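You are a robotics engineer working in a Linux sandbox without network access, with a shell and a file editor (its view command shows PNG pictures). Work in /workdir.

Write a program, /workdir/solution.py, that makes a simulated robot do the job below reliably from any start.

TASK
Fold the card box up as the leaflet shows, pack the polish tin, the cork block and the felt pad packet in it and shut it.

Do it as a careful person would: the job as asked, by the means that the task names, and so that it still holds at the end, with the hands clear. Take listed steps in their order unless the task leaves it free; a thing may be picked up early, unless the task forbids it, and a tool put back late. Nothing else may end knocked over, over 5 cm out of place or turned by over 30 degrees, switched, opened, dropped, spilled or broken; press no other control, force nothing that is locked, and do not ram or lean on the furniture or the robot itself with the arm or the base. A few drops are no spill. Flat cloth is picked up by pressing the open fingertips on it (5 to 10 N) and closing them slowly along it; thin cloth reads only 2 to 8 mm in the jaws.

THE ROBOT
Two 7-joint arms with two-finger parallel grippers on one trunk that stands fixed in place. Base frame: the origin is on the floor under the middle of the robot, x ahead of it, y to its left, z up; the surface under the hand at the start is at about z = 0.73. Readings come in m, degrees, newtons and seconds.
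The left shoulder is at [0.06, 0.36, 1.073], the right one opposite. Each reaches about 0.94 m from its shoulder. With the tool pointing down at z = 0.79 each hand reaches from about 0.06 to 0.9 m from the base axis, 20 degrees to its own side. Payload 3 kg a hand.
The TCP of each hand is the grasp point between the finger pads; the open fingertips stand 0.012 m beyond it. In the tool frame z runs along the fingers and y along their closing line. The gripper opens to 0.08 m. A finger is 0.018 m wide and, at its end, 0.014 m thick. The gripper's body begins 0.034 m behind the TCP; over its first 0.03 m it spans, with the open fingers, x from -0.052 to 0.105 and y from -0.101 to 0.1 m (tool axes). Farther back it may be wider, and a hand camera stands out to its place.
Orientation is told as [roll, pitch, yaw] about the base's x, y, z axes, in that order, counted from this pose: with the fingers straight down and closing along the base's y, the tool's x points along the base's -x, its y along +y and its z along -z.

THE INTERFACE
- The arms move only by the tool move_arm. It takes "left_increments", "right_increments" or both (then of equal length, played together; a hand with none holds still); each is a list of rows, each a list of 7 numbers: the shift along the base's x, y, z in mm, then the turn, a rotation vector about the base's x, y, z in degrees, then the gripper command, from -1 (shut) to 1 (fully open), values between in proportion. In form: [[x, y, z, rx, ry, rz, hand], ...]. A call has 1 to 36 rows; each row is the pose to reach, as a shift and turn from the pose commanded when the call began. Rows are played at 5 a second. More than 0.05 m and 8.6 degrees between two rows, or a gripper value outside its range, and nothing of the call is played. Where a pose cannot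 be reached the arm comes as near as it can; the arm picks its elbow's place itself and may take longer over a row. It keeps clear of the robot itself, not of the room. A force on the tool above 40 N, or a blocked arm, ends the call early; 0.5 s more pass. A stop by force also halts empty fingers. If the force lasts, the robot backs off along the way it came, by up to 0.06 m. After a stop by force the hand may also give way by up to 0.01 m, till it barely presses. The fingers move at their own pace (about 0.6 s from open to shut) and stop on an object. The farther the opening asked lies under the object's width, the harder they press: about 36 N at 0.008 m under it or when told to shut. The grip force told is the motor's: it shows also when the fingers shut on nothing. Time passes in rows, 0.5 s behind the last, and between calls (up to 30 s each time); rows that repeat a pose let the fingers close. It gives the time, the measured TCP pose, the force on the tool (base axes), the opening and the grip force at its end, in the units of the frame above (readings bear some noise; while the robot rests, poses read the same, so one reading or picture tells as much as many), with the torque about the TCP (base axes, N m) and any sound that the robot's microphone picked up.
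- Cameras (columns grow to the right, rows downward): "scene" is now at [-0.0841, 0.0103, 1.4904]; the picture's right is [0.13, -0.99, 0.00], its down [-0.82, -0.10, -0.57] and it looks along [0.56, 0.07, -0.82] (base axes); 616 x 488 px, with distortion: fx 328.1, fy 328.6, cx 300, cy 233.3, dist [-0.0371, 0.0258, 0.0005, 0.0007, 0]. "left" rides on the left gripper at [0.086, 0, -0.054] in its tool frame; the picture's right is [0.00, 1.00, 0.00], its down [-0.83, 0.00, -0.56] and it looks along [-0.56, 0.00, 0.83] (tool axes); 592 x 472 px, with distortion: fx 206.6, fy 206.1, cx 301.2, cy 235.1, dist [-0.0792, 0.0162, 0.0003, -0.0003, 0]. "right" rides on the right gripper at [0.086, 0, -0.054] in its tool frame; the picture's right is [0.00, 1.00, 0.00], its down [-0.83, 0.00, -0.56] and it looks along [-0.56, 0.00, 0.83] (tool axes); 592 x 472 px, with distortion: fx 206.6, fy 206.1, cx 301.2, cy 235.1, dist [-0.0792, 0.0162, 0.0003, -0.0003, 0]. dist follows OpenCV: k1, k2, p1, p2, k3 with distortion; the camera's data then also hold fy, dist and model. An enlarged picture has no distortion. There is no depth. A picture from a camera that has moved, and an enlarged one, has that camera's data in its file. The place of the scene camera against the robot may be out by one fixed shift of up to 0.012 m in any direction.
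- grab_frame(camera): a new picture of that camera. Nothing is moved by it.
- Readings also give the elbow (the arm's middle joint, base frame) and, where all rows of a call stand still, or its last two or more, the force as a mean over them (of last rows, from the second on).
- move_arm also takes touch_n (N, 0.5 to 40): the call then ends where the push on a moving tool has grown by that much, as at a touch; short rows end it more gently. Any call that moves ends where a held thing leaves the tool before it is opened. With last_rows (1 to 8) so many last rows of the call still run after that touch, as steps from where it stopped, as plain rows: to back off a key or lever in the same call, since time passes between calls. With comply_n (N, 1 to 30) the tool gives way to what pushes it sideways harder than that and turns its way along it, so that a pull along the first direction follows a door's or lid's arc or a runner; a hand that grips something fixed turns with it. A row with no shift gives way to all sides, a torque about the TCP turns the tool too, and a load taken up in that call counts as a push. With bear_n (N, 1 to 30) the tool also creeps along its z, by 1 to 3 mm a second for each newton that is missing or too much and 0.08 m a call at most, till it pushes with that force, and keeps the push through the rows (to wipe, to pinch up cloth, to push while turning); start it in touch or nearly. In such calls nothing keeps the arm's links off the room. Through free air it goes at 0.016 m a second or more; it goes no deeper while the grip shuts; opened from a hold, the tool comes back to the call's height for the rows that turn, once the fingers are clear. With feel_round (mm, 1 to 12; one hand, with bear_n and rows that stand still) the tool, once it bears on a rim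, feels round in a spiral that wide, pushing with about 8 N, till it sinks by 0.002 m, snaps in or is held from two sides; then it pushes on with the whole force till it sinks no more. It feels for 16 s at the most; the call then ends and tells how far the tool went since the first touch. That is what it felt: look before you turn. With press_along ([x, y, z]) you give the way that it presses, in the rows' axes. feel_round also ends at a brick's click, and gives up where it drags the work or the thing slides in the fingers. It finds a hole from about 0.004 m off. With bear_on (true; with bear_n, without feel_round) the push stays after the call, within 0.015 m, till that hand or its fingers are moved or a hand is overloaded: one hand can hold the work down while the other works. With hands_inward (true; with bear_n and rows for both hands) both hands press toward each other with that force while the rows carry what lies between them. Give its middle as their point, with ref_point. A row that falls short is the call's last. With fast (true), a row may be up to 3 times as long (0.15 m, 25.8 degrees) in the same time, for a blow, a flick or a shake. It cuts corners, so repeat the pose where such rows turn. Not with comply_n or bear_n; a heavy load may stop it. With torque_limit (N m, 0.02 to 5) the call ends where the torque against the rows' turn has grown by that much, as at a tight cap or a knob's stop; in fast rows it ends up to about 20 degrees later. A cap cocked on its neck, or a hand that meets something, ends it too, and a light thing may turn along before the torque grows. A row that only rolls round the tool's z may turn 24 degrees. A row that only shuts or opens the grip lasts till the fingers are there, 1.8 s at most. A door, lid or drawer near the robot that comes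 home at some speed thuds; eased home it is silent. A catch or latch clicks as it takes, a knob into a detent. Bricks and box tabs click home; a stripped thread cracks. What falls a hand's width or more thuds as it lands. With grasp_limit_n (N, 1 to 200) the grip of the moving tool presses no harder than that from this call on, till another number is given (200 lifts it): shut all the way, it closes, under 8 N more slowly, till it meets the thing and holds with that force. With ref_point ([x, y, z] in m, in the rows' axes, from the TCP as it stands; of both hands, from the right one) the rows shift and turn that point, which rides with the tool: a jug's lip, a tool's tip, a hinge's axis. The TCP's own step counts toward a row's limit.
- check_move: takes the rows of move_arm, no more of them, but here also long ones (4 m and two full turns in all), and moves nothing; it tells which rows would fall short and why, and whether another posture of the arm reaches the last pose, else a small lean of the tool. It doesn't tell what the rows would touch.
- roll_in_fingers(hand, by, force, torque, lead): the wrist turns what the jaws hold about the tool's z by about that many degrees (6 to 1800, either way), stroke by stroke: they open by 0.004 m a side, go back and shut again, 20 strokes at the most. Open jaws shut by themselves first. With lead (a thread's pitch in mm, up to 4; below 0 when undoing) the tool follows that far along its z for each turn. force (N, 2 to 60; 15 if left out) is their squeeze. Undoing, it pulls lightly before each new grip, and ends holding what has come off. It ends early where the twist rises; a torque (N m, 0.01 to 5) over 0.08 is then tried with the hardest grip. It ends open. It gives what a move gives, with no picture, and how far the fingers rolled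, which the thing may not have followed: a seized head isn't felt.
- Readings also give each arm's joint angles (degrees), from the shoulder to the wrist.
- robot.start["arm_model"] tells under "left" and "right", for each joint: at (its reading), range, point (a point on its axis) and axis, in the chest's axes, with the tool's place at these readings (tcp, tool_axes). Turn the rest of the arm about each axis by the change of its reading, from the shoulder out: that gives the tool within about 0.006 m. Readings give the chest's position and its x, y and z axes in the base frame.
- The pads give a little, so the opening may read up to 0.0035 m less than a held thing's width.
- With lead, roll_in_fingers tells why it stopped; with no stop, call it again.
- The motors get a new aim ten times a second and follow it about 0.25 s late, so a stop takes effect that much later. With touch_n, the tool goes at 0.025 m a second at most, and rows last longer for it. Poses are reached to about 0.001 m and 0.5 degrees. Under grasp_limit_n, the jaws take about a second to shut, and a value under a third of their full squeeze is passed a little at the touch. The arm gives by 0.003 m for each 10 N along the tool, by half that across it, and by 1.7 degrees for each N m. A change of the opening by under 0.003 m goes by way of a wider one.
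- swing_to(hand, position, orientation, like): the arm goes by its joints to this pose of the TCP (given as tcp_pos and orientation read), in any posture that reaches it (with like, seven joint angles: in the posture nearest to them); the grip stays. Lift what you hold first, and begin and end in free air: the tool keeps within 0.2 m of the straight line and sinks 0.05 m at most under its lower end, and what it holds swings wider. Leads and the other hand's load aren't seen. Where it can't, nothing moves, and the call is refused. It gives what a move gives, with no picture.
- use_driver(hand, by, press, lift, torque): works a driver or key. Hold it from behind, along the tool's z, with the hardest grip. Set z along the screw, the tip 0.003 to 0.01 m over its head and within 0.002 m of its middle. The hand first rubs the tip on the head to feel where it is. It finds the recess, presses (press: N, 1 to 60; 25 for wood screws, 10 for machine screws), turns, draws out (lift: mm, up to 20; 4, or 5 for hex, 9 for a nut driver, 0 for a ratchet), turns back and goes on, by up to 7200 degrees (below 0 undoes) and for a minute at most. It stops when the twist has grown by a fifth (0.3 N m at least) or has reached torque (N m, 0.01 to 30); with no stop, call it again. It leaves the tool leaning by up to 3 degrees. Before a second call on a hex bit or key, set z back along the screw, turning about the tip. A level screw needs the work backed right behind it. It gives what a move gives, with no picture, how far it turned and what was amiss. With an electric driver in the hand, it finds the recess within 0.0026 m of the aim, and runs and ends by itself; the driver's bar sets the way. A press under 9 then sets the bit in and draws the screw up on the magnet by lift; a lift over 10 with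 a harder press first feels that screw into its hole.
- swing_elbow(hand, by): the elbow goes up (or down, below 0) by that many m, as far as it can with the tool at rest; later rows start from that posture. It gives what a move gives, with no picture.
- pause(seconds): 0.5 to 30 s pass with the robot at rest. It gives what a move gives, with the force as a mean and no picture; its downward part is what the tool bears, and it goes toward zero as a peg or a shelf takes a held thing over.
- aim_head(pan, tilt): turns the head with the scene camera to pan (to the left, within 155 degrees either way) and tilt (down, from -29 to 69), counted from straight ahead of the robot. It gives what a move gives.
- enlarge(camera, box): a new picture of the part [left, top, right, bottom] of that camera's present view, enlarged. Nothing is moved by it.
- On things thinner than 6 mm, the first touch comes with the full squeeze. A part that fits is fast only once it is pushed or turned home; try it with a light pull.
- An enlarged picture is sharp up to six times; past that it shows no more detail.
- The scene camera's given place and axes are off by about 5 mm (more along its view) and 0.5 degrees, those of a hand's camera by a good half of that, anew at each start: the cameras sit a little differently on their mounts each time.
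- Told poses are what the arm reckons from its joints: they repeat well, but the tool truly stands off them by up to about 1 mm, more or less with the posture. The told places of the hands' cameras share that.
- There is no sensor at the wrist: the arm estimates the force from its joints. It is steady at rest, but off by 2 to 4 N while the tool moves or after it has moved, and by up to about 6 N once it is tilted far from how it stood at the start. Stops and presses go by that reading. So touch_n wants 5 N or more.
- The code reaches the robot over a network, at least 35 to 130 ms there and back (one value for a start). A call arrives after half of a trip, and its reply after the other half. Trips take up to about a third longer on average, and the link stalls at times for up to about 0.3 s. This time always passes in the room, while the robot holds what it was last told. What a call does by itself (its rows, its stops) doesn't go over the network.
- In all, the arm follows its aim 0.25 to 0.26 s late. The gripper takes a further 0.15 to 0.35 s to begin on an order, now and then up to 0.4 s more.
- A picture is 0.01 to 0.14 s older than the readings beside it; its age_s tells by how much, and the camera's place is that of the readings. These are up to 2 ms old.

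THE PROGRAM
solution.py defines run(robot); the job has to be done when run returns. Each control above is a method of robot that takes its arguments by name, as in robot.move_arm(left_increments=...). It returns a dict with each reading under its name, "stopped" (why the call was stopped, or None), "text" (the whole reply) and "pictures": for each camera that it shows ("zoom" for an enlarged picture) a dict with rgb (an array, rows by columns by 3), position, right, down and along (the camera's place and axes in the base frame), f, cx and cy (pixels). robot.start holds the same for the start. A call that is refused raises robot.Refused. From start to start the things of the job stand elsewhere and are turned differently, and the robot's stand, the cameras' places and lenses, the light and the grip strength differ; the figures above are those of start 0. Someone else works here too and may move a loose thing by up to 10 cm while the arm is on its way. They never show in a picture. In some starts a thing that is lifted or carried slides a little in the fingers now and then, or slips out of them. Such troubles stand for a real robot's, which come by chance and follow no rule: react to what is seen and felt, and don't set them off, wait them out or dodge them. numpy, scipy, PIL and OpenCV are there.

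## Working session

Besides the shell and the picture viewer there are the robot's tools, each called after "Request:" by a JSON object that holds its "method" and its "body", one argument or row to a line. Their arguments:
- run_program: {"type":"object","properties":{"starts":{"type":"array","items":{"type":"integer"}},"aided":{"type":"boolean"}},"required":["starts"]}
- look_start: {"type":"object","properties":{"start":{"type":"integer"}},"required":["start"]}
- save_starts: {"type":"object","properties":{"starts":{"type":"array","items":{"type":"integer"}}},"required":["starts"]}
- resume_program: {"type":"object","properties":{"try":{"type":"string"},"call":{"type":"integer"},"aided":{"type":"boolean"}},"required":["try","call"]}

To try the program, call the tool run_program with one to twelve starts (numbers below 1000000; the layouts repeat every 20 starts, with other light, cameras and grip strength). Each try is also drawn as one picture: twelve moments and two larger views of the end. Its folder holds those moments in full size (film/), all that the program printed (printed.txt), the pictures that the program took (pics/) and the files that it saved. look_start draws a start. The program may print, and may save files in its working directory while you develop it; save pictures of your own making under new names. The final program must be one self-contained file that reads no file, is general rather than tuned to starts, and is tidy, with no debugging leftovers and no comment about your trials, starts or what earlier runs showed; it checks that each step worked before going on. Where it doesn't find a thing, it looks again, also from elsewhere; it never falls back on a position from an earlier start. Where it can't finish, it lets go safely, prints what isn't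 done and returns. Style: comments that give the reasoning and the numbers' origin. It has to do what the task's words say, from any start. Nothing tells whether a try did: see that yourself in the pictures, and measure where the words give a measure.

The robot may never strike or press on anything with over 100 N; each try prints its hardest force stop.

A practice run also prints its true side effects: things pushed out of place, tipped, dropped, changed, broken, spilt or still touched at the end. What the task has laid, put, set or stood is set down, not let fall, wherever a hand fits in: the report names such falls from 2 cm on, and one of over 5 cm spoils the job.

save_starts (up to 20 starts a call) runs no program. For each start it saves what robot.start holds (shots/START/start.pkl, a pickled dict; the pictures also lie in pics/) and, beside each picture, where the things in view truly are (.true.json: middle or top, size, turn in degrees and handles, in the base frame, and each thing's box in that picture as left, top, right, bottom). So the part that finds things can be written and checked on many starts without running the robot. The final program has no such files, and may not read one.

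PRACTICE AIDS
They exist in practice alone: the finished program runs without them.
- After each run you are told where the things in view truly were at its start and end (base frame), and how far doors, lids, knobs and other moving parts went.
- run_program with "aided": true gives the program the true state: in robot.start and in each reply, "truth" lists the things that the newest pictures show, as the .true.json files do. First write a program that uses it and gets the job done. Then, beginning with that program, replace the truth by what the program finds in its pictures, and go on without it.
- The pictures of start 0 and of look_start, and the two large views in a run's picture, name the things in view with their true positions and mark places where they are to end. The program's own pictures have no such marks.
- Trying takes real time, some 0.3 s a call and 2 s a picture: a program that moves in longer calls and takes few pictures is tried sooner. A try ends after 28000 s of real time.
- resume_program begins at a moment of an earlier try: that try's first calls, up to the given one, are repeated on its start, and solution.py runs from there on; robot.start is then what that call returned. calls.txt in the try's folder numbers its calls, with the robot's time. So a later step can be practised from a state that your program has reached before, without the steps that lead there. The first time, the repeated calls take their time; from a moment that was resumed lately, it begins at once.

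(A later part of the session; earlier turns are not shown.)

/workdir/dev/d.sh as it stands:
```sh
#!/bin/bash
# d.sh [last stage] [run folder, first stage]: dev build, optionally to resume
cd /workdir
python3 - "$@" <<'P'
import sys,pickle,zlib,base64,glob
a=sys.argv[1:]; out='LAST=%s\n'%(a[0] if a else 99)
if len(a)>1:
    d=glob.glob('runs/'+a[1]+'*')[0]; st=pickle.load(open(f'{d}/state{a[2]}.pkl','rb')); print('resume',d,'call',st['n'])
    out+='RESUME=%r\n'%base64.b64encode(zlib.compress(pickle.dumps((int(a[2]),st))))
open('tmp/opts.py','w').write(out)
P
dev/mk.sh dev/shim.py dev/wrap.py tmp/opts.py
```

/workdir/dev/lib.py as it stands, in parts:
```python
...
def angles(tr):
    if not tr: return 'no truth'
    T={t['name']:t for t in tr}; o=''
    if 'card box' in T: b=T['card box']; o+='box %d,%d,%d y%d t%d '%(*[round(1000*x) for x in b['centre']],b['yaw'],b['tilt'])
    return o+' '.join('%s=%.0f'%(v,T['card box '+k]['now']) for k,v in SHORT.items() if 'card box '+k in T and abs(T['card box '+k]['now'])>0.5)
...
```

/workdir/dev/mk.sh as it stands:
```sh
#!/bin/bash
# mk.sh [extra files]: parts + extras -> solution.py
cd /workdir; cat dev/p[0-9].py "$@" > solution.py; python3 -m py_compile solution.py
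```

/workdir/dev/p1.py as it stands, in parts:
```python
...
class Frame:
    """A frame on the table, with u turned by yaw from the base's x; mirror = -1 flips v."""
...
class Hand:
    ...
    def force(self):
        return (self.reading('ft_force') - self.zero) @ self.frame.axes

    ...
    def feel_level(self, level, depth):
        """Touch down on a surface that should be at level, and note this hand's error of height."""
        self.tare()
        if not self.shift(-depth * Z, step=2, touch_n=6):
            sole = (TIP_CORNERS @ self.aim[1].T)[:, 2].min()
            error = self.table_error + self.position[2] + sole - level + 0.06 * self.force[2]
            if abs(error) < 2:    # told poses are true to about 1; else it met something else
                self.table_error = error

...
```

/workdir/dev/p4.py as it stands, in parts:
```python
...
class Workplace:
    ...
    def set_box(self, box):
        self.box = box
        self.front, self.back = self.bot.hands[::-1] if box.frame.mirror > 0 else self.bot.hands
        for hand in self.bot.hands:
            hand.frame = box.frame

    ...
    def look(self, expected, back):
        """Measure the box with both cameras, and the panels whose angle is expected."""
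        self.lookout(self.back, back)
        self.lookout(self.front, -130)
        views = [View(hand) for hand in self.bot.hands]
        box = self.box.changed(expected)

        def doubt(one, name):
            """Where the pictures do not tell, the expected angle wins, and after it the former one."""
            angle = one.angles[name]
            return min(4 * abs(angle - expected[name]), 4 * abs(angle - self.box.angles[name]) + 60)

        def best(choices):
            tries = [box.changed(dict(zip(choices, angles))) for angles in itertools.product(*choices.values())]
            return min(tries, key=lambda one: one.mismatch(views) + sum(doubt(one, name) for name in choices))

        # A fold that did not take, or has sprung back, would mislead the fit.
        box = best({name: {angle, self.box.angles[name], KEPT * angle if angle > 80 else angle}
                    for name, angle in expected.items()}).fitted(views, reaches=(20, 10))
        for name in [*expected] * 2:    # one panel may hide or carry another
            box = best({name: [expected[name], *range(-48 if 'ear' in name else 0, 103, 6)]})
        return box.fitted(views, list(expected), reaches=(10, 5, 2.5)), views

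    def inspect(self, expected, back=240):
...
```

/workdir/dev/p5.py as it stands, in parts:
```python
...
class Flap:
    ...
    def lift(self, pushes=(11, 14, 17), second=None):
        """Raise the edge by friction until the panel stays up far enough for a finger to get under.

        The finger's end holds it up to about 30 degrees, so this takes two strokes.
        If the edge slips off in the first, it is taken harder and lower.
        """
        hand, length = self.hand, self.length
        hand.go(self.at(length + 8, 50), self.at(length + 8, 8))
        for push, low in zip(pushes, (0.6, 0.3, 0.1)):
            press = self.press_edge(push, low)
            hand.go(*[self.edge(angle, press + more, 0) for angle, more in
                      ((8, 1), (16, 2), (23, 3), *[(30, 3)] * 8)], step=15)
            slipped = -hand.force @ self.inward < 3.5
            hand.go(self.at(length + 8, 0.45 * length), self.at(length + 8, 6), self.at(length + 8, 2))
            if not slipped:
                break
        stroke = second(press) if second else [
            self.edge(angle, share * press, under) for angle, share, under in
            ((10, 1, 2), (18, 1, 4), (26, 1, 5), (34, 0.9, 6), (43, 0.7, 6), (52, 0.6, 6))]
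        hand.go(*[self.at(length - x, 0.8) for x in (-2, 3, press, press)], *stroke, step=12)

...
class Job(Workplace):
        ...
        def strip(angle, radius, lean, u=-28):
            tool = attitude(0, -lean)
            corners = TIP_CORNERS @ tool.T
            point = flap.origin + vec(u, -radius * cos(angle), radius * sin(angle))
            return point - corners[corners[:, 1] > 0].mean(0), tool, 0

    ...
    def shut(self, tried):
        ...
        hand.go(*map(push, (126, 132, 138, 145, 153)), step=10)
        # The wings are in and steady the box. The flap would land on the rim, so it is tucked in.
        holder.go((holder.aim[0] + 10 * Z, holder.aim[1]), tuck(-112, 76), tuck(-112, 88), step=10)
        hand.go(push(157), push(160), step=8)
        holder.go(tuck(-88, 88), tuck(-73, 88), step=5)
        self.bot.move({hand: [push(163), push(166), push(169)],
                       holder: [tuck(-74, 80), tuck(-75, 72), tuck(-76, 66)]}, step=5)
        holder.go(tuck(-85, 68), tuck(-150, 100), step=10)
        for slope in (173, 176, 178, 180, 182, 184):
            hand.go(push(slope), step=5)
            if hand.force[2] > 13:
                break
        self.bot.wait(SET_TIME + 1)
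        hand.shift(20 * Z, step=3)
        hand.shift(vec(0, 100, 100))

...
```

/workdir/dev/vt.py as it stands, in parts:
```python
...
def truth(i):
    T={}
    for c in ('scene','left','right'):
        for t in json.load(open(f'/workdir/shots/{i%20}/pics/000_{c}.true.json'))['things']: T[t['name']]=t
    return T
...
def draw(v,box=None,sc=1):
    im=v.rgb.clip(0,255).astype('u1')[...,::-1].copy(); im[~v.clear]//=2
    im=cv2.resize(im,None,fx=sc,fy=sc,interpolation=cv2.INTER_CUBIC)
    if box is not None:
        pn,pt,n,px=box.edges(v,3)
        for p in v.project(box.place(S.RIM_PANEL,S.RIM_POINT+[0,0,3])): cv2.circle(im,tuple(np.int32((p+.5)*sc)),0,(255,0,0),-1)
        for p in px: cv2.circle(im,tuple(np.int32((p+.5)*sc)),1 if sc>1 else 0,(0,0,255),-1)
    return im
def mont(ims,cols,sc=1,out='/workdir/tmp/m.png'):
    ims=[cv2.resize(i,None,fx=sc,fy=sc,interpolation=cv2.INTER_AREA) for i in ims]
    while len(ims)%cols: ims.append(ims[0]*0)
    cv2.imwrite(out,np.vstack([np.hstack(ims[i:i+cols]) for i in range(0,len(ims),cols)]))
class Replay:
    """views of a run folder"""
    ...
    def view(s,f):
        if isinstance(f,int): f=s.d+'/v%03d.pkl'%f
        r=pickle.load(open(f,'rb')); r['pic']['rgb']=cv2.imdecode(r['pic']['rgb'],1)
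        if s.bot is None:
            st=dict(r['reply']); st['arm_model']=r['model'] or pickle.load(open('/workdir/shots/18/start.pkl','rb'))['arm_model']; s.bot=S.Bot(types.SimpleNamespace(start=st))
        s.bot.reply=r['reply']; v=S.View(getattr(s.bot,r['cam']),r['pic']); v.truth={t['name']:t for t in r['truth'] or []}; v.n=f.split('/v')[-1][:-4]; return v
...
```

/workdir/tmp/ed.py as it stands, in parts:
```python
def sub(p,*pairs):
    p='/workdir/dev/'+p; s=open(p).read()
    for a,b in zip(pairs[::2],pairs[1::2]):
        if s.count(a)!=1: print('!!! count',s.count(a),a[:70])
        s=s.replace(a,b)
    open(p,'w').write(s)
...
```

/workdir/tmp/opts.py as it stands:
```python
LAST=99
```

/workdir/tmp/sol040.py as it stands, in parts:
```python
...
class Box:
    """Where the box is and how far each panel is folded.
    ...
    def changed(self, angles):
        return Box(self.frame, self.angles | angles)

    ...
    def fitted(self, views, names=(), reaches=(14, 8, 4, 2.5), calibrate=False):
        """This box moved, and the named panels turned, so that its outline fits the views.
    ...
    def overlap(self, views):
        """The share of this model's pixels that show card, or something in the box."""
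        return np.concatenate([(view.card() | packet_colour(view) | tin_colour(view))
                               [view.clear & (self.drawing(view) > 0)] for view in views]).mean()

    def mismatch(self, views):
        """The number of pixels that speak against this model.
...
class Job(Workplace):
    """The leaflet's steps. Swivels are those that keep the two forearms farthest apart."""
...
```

```bash
cd /workdir && grep -n "LOOK" runs/040_start11/log.txt | tail -8; python3 - <<'P'
import sys; sys.path.insert(0,'dev')
from vt import *
R=Replay('040_start11')
vs=[R.view(273),R.view(274)]
mont([draw(v) for v in vs],2)
for v in vs: print(v.hand.name,{k:round(t.get('now',0)) for k,t in v.truth.items() if 'now' in t})
P
cat tmp/ev.py
```

```text
167:   LOOK 502.9,-109.0,y-1.9 n242 o1.00 front wall 35, wall top 23
197:   LOOK 502.4,-107.6,y-1.9 n307 o0.99 front wall 89, wall top 90, inner wall 90
217:   LOOK 503.6,-108.5,y-1.8 n304 o0.99 far back ear 89, near back ear 90
236:   LOOK 502.9,-109.1,y-1.9 n275 o0.98 back wall 25, lid 13
291:   LOOK 502.7,-109.8,y-1.0 n191 o0.95 flap -1, far wing 118, near wing -31, back wall 23, lid 11
324:   LOOK 501.5,-110.8,y-1.3 n306 o0.99 flap 66, far wing 98, near wing 98, back wall 19, lid 8
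388:   LOOK 501.6,-110.8,y-1.2 n359 o0.97 
418:   LOOK 502.5,-106.7,y-1.5 n200 o0.94 back wall 90, lid 90
left {'card box lid flap': 76, 'card box wall top': 94, 'card box lid': 7, 'card box right lid wing': 99, 'card box left lid wing': 99, 'card box front wall': 89, 'card box inner wall': 85, 'card box right front ear': 90, 'card box left front ear': 90, 'card box right side': 90, 'card box left side': 90, 'card box back wall': 19}
right {'card box lid flap': 76, 'card box wall top': 94, 'card box lid': 7, 'card box right lid wing': 99, 'card box left lid wing': 99, 'card box front wall': 89, 'card box inner wall': 85, 'card box right front ear': 90, 'card box left front ear': 90, 'card box right side': 90, 'card box left side': 90, 'card box back wall': 19}
import sys,re; sys.path.insert(0,'/workdir/dev')
from vt import *
from multiprocessing import Pool
cv2.setNumThreads(1)
def names(m):
    f,n=('right','left') if m>0 else ('left','right')
    d={'front wall':'front wall','wall top':'wall top','inner wall':'inner wall','back wall':'back wall','lid':'lid','flap':'lid flap'}
    for e,s in(('far',f),('near',n)):
        for a,b in(('side','side'),('front ear','front ear'),('back ear','back ear'),('wing','lid wing')): d[e+' '+a]=s+' '+b
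    return d
def job(a):
    d,ns,stage,k=a
    R=Replay(d); vs=[R.view(n) for n in ns]; st=pickle.load(open(R.d+'/state%d.pkl'%stage,'rb'))
    for h,x in zip(R.bot.hands,st['hands']): h.table_error,h.mount,h.card_colour,_=x
    T={**vs[0].truth,**vs[1].truth}; m=st['box'][0][3]; T2={n[9:]:t for n,t in T.items()}
    tr={a:T2[b]['now'] for a,b in names(m).items() if b in T2}; c=T['card box']
    nom={}
    if stage>=3: nom|={'far side':88,'far front ear':-28,'far back ear':-28}
    if stage>=4: nom|={'near side':88,'near front ear':-28,'near back ear':-28}
    if stage>=5: nom|={'far front ear':84,'near front ear':84}
    if stage>=6: nom|={'front wall':90,'wall top':90,'inner wall':90,'far front ear':90,'near front ear':90,'far side':90,'near side':90}
    if stage>=7: nom|={'far back ear':84,'near back ear':84}
    e={2:'far',3:'near'}.get(stage)
    exp={2:{f'{e} side':88,f'{e} front ear':-28,f'{e} back ear':-28},4:{'far front ear':84,'near front ear':84},5:{'front wall':37,'wall top':21} if k==0 else {'front wall':90,'wall top':90},6:{'far back ear':84,'near back ear':84},7:{'back wall':25,'lid':8},8:{'flap':86,'far wing':98,'near wing':98,'back wall':22,'lid':6}}[2 if stage==3 else stage]
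    if stage==5 and k: nom|={'front wall':37,'wall top':21}; exp['inner wall']=90
    if stage==8: nom|={'back wall':25,'lid':12}
    j=S.Job.__new__(S.Job); j.bot=R.bot; j.lookout=lambda *a:None
    j.set_box(S.Box(S.Frame(1000*c['centre'][0]+4,1000*c['centre'][1]-4,(c['yaw']+90)%180-90+1,m),nom))
    S.View_=S.View; q=list(vs); V=S.View; S.View=lambda h:q.pop(0)
    try: b,_=j.look(exp,0)
    finally: S.View=V
    return '%s %d %s d=%s n%d o%.2f '%(d[4:],stage,ns[0],np.round([b.frame.x-1000*c['centre'][0],b.frame.y-1000*c['centre'][1],(b.frame.yaw-c['yaw']+90)%180-90],1),b.support,b.overlap(vs))+' '.join('%.0f/%.0f'%(b.angles[n],tr.get(n,999)) for n in exp)
J=[]
for d in sys.argv[1:]:
    L=open('/workdir/runs/%s/log.txt'%d).read().split('\n'); stage=0
    for i,l in enumerate(L):
        if l.startswith('=='): stage=int(l.split()[1]); k=0
        if 'LOOK' in l and ' grab' in L[i-1] and ' grab' in L[i-2] and 2<=stage<=8: J.append((d,(int(L[i-2].split()[0]),int(L[i-1].split()[0])),stage,k)); k+=1
with Pool(4) as p:
    for r in p.map(job,sorted(J,key=lambda a:a[2])): print(r)
```

View /workdir/tmp/m.png

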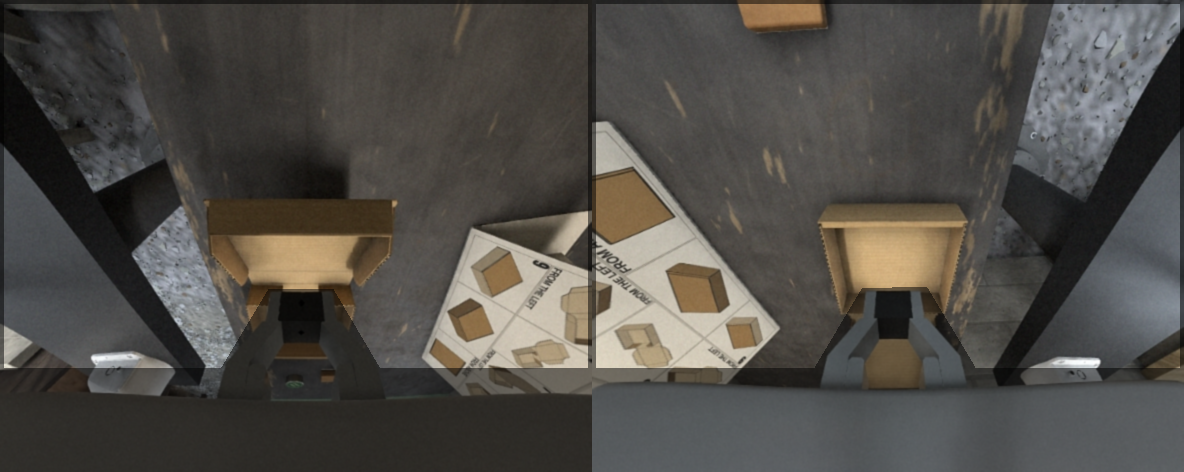

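```bash
cd /workdir && cat > tmp/dbg.py <<'P'
import sys; sys.path.insert(0,'dev')
from vt import *
R=Replay('040_start11')
vs=[R.view(273),R.view(274)]
st=pickle.load(open(R.d+'/state8.pkl','rb'))
for h,x in zip(R.bot.hands,st['hands']): h.table_error,h.mount,h.card_colour,_=x
j=S.Job.__new__(S.Job); j.bot=R.bot; j.lookout=lambda *a:None
j.set_box(S.Box(S.Frame(*st['box'][0]),st['box'][1]))
q=list(vs); V=S.View; S.View=lambda h:q.pop(0)
exp={'flap': 77, 'far wing': 98, 'near wing': 98, 'back wall': 21, 'lid': 7}
b,_=j.look(exp,0)
print({k:round(b.angles[k]) for k in exp},b.support,b.mismatch(vs))
g=j.box.changed(exp).fitted(vs,list(exp)); print({k:round(g.angles[k]) for k in exp},g.support,g.mismatch(vs))
v=vs[0]; print(v.rgb[215,300],v.rgb[215,230],v.rgb[260,300],v.rgb[150,300],v.rgb[190,320],v.hand.card_colour)
ims=[draw(v,b,3),draw(v,g,3),cv2.resize(np.uint8(v.tan)[...,None].repeat(3,2)*255,None,fx=3,fy=3)]
mont([i[500:1050,500:1350] for i in ims],3,0.7)
P
python3 tmp/dbg.py
```

```text
{'flap': 1, 'far wing': 118, 'near wing': -30, 'back wall': 22, 'lid': 11} 198 29003.51616614044
{'flap': 70, 'far wing': 99, 'near wing': 99, 'back wall': 18, 'lid': 8} 306 25317.522412432725
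[62.1 48.5 28.4] [63.6 50.6 31.4] [197.5 165.9 119.2] [42.1 39.4 38.5] [17.2 14.5 12.2] [220.9 185.3 134.8]
```

View /workdir/tmp/m.png

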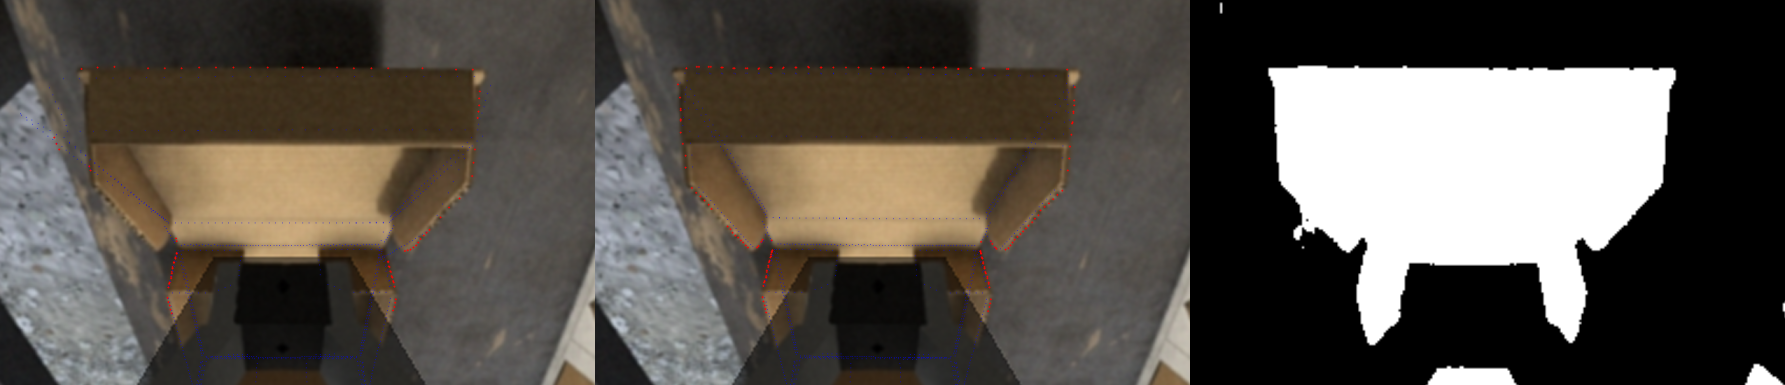

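```bash
cd /workdir && cat tmp/ed.py && python3 - <<'P'
import sys; sys.path.insert(0,'tmp')
from ed import *
sub('p4.py',"""        return box.fitted(views, list(expected), reaches=(10, 5, 2.5)), views
""","""        # That search takes one panel at a time and may get stuck, so the plain expectation competes.
        fits = [box.fitted(views, list(expected), reaches=(10, 5, 2.5)),
                self.box.changed(expected).fitted(views, list(expected))]
        return min(fits, key=lambda one: one.mismatch(views)), views
""")
sub('p1.py',"""level + 0.06 * self.force[2]
""","""level + 0.3 + 0.06 * self.force[2]
""")
sub('p1.py','''        """Touch down on a surface that should be at level, and note this hand's error of height."""
''','''        """Touch down on card that should be at level, and note this hand's error of height.

        A fingertip's corner dents it by 0.3, and by 0.06 more for each newton.
        """
''')
sub('p5.py',"zip(pushes, (0.6, 0.3, 0.1))","zip(pushes, (0.7, 0.45, 0.25))")
sub('p5.py',"(173, 176, 178, 180, 182, 184)","(173, 176, 178, 180, 182)")
P
cat > tmp/ev2.py <<'P'
import sys,re; sys.path.insert(0,'/workdir/dev')
from vt import *
from multiprocessing import Pool
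cv2.setNumThreads(1)
def names(m):
    f,n=('right','left') if m>0 else ('left','right')
    d={'front wall':'front wall','wall top':'wall top','inner wall':'inner wall','back wall':'back wall','lid':'lid','flap':'lid flap'}
    for e,s in(('far',f),('near',n)):
        for a,b in(('side','side'),('front ear','front ear'),('back ear','back ear'),('wing','lid wing')): d[e+' '+a]=s+' '+b
    return d
EXP={'side':88,'front ear':-28,'back ear':-28}
def job(a):
    d,stage,looks=a; R=Replay(d); st=pickle.load(open(R.d+'/state%d.pkl'%stage,'rb')); out=[]; box=S.Box(S.Frame(*st['box'][0]),st['box'][1])
    for ns,line in looks:
        vs=[R.view(n) for n in ns]
        for h,x in zip(R.bot.hands,st['hands']): h.table_error,h.mount,h.card_colour,_=x
        ks=[re.sub(r' -?\d+$','',k.strip()) for k in line.split(' o',1)[1][5:].split(',') if k.strip()]
        if stage<4: exp={k:EXP[k.split(' ',1)[1]] for k in ks}
        elif stage==5: exp={'front wall': 36, 'wall top': 22} if len(ks)==2 else dict.fromkeys(ks,90)
        else: exp={4:dict.fromkeys(ks,84),6:dict.fromkeys(ks,90),7:{'back wall':25,'lid':11},8:{'flap': 77, 'far wing': 98, 'near wing': 98, 'back wall': 21, 'lid': 7},12:{},13:{'back wall':88,'lid':92}}[stage]
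        T={**vs[0].truth,**vs[1].truth}; m=st['box'][0][3]; T2={n[9:]:t for n,t in T.items()}
        tr={a:T2[b]['now'] for a,b in names(m).items() if b in T2}
        j=S.Job.__new__(S.Job); j.bot=R.bot; j.lookout=lambda *a:None; j.set_box(box)
        q=list(vs); V=S.View; S.View=lambda h:q.pop(0)
        try: b,_=j.look(exp,0)
        finally: S.View=V
        if b.support>=80 and b.overlap(vs)>.86: box=b
        err=max([abs(b.angles[n]-tr[n]) for n in exp if n in tr and not (stage<4 and 'ear' in n)]+[0])
        out.append((err,'%s %d %s n%d o%.2f '%(d,stage,ns[0],b.support,b.overlap(vs))+' '.join('%.0f/%.0f'%(b.angles[n],tr.get(n,999)) for n in exp)+' WAS '+' '.join(re.findall(r' (-?\d+)(?:,|$)',line.split(' o',1)[1]))))
    return out
J={}
import os
for d in [os.path.basename(x) for a in sys.argv[2:] for x in sorted(glob.glob('/workdir/runs/'+a+'*'))]:
    L=open('/workdir/runs/%s/log.txt'%d).read().split('\n'); stage=0
    for i,l in enumerate(L):
        if l.startswith('=='): stage=int(l.split()[1])
        if 'LOOK' in l and ' grab' in L[i-1] and ' grab' in L[i-2]: J.setdefault((d,stage),[]).append(((int(L[i-2].split()[0]),int(L[i-1].split()[0])),l.rstrip()+' '*('o' in l.split()[-1] and len(l.split())==4)))
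with Pool(4) as p:
    r=[x for o in p.map(job,[(*k,v) for k,v in J.items()]) for x in o]
print(len(r),'looks')
for e,t in r:
    if e>float(sys.argv[1]): print(t)
P
time python3 tmp/ev2.py 6 039 040
```

```text
def sub(p,*pairs):
    p='/workdir/dev/'+p; s=open(p).read()
    for a,b in zip(pairs[::2],pairs[1::2]):
        if s.count(a)!=1: print('!!! count',s.count(a),a[:70])
        s=s.replace(a,b)
    open(p,'w').write(s)
def block(p,a,b,new):
    p='/workdir/dev/'+p; s=open(p).read(); assert s.count(a)==1,a; i=s.index(a); j=s.index(b,i); open(p,'w').write(s[:i]+new+s[j:])
151 looks
039_start10 8 310 n309 o1.00 68/75 99/98 99/99 19/999 6/4 WAS 64 99 99 19 6
039_start3 5 221 n213 o0.97 89/89 66/84 96/95 WAS 89 66 96
039_start3 7 256 n169 o0.91 11/4 25/37 WAS 11 25
039_start3 7 289 n175 o0.94 5/2 26/34 WAS 5 26
039_start5 5 228 n322 o1.00 88/90 78/82 90/98 WAS 88 78 90
039_start6 5 200 n272 o0.97 88/90 90/82 90/97 WAS 88 54 90
039_start6 13 404 n257 o0.82 45/53 58/55 WAS 45 58
039_start6 13 418 n269 o0.85 46/53 58/55 WAS 46 58
039_start7 5 218 n319 o0.98 88/89 90/83 90/96 WAS 88 96 84
039_start7 8 307 n310 o0.98 69/75 99/98 99/98 16/999 12/10 WAS 68 99 99 16 12
039_start8 5 191 n304 o1.00 89/90 90/81 90/98 WAS 89 90 90
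039_start8 8 278 n304 o1.00 68/75 99/99 97/97 19/999 8/6 WAS 65 99 98 19 8
039_start9 4 185 n219 o1.00 77/83 83/86 WAS 77 83
039_start9 5 237 n276 o1.00 88/89 90/82 90/97 WAS 88 98 92
040_start11 5 185 n307 o0.99 89/90 90/81 90/98 WAS 89 90 90
040_start11 8 273 n306 o0.98 70/76 99/99 99/99 18/19 8/7 WAS -1 118 -31 23 11
040_start12 5 194 n227 o1.00 37/38 23/14 WAS 37 23
040_start12 5 224 n246 o1.00 88/90 90/82 90/98 WAS 88 90 90
040_start13 5 221 n302 o0.99 88/89 78/86 90/93 WAS 88 78 90
040_start15 5 205 n277 o0.99 88/90 90/80 90/98 WAS 88 90 90
040_start3 5 210 n221 o0.96 89/90 72/82 90/97 WAS 89 72 90
040_start5 5 183 n319 o1.00 88/90 84/82 90/97 WAS 88 84 90
040_start6 5 210 n264 o0.96 88/90 60/81 90/98 WAS 88 60 90
real	1m43.453s
user	3m12.377s
sys	0m2.454s
```

```bash
cd /workdir && dev/d.sh && cp solution.py tmp/sol041.py; cat tmp/sum.sh
```

```text
#!/bin/bash
# sum.sh run: stops and troubles
for r in /workdir/runs/$1*; do echo "${r##*/}: $(grep -c LOOK $r/log.txt) looks"; grep "STOP" $r/log.txt | grep -v "changed by as much" | sed 's/(the readings are from after the stop)//' | cut -c1-${2:-170}; done
```

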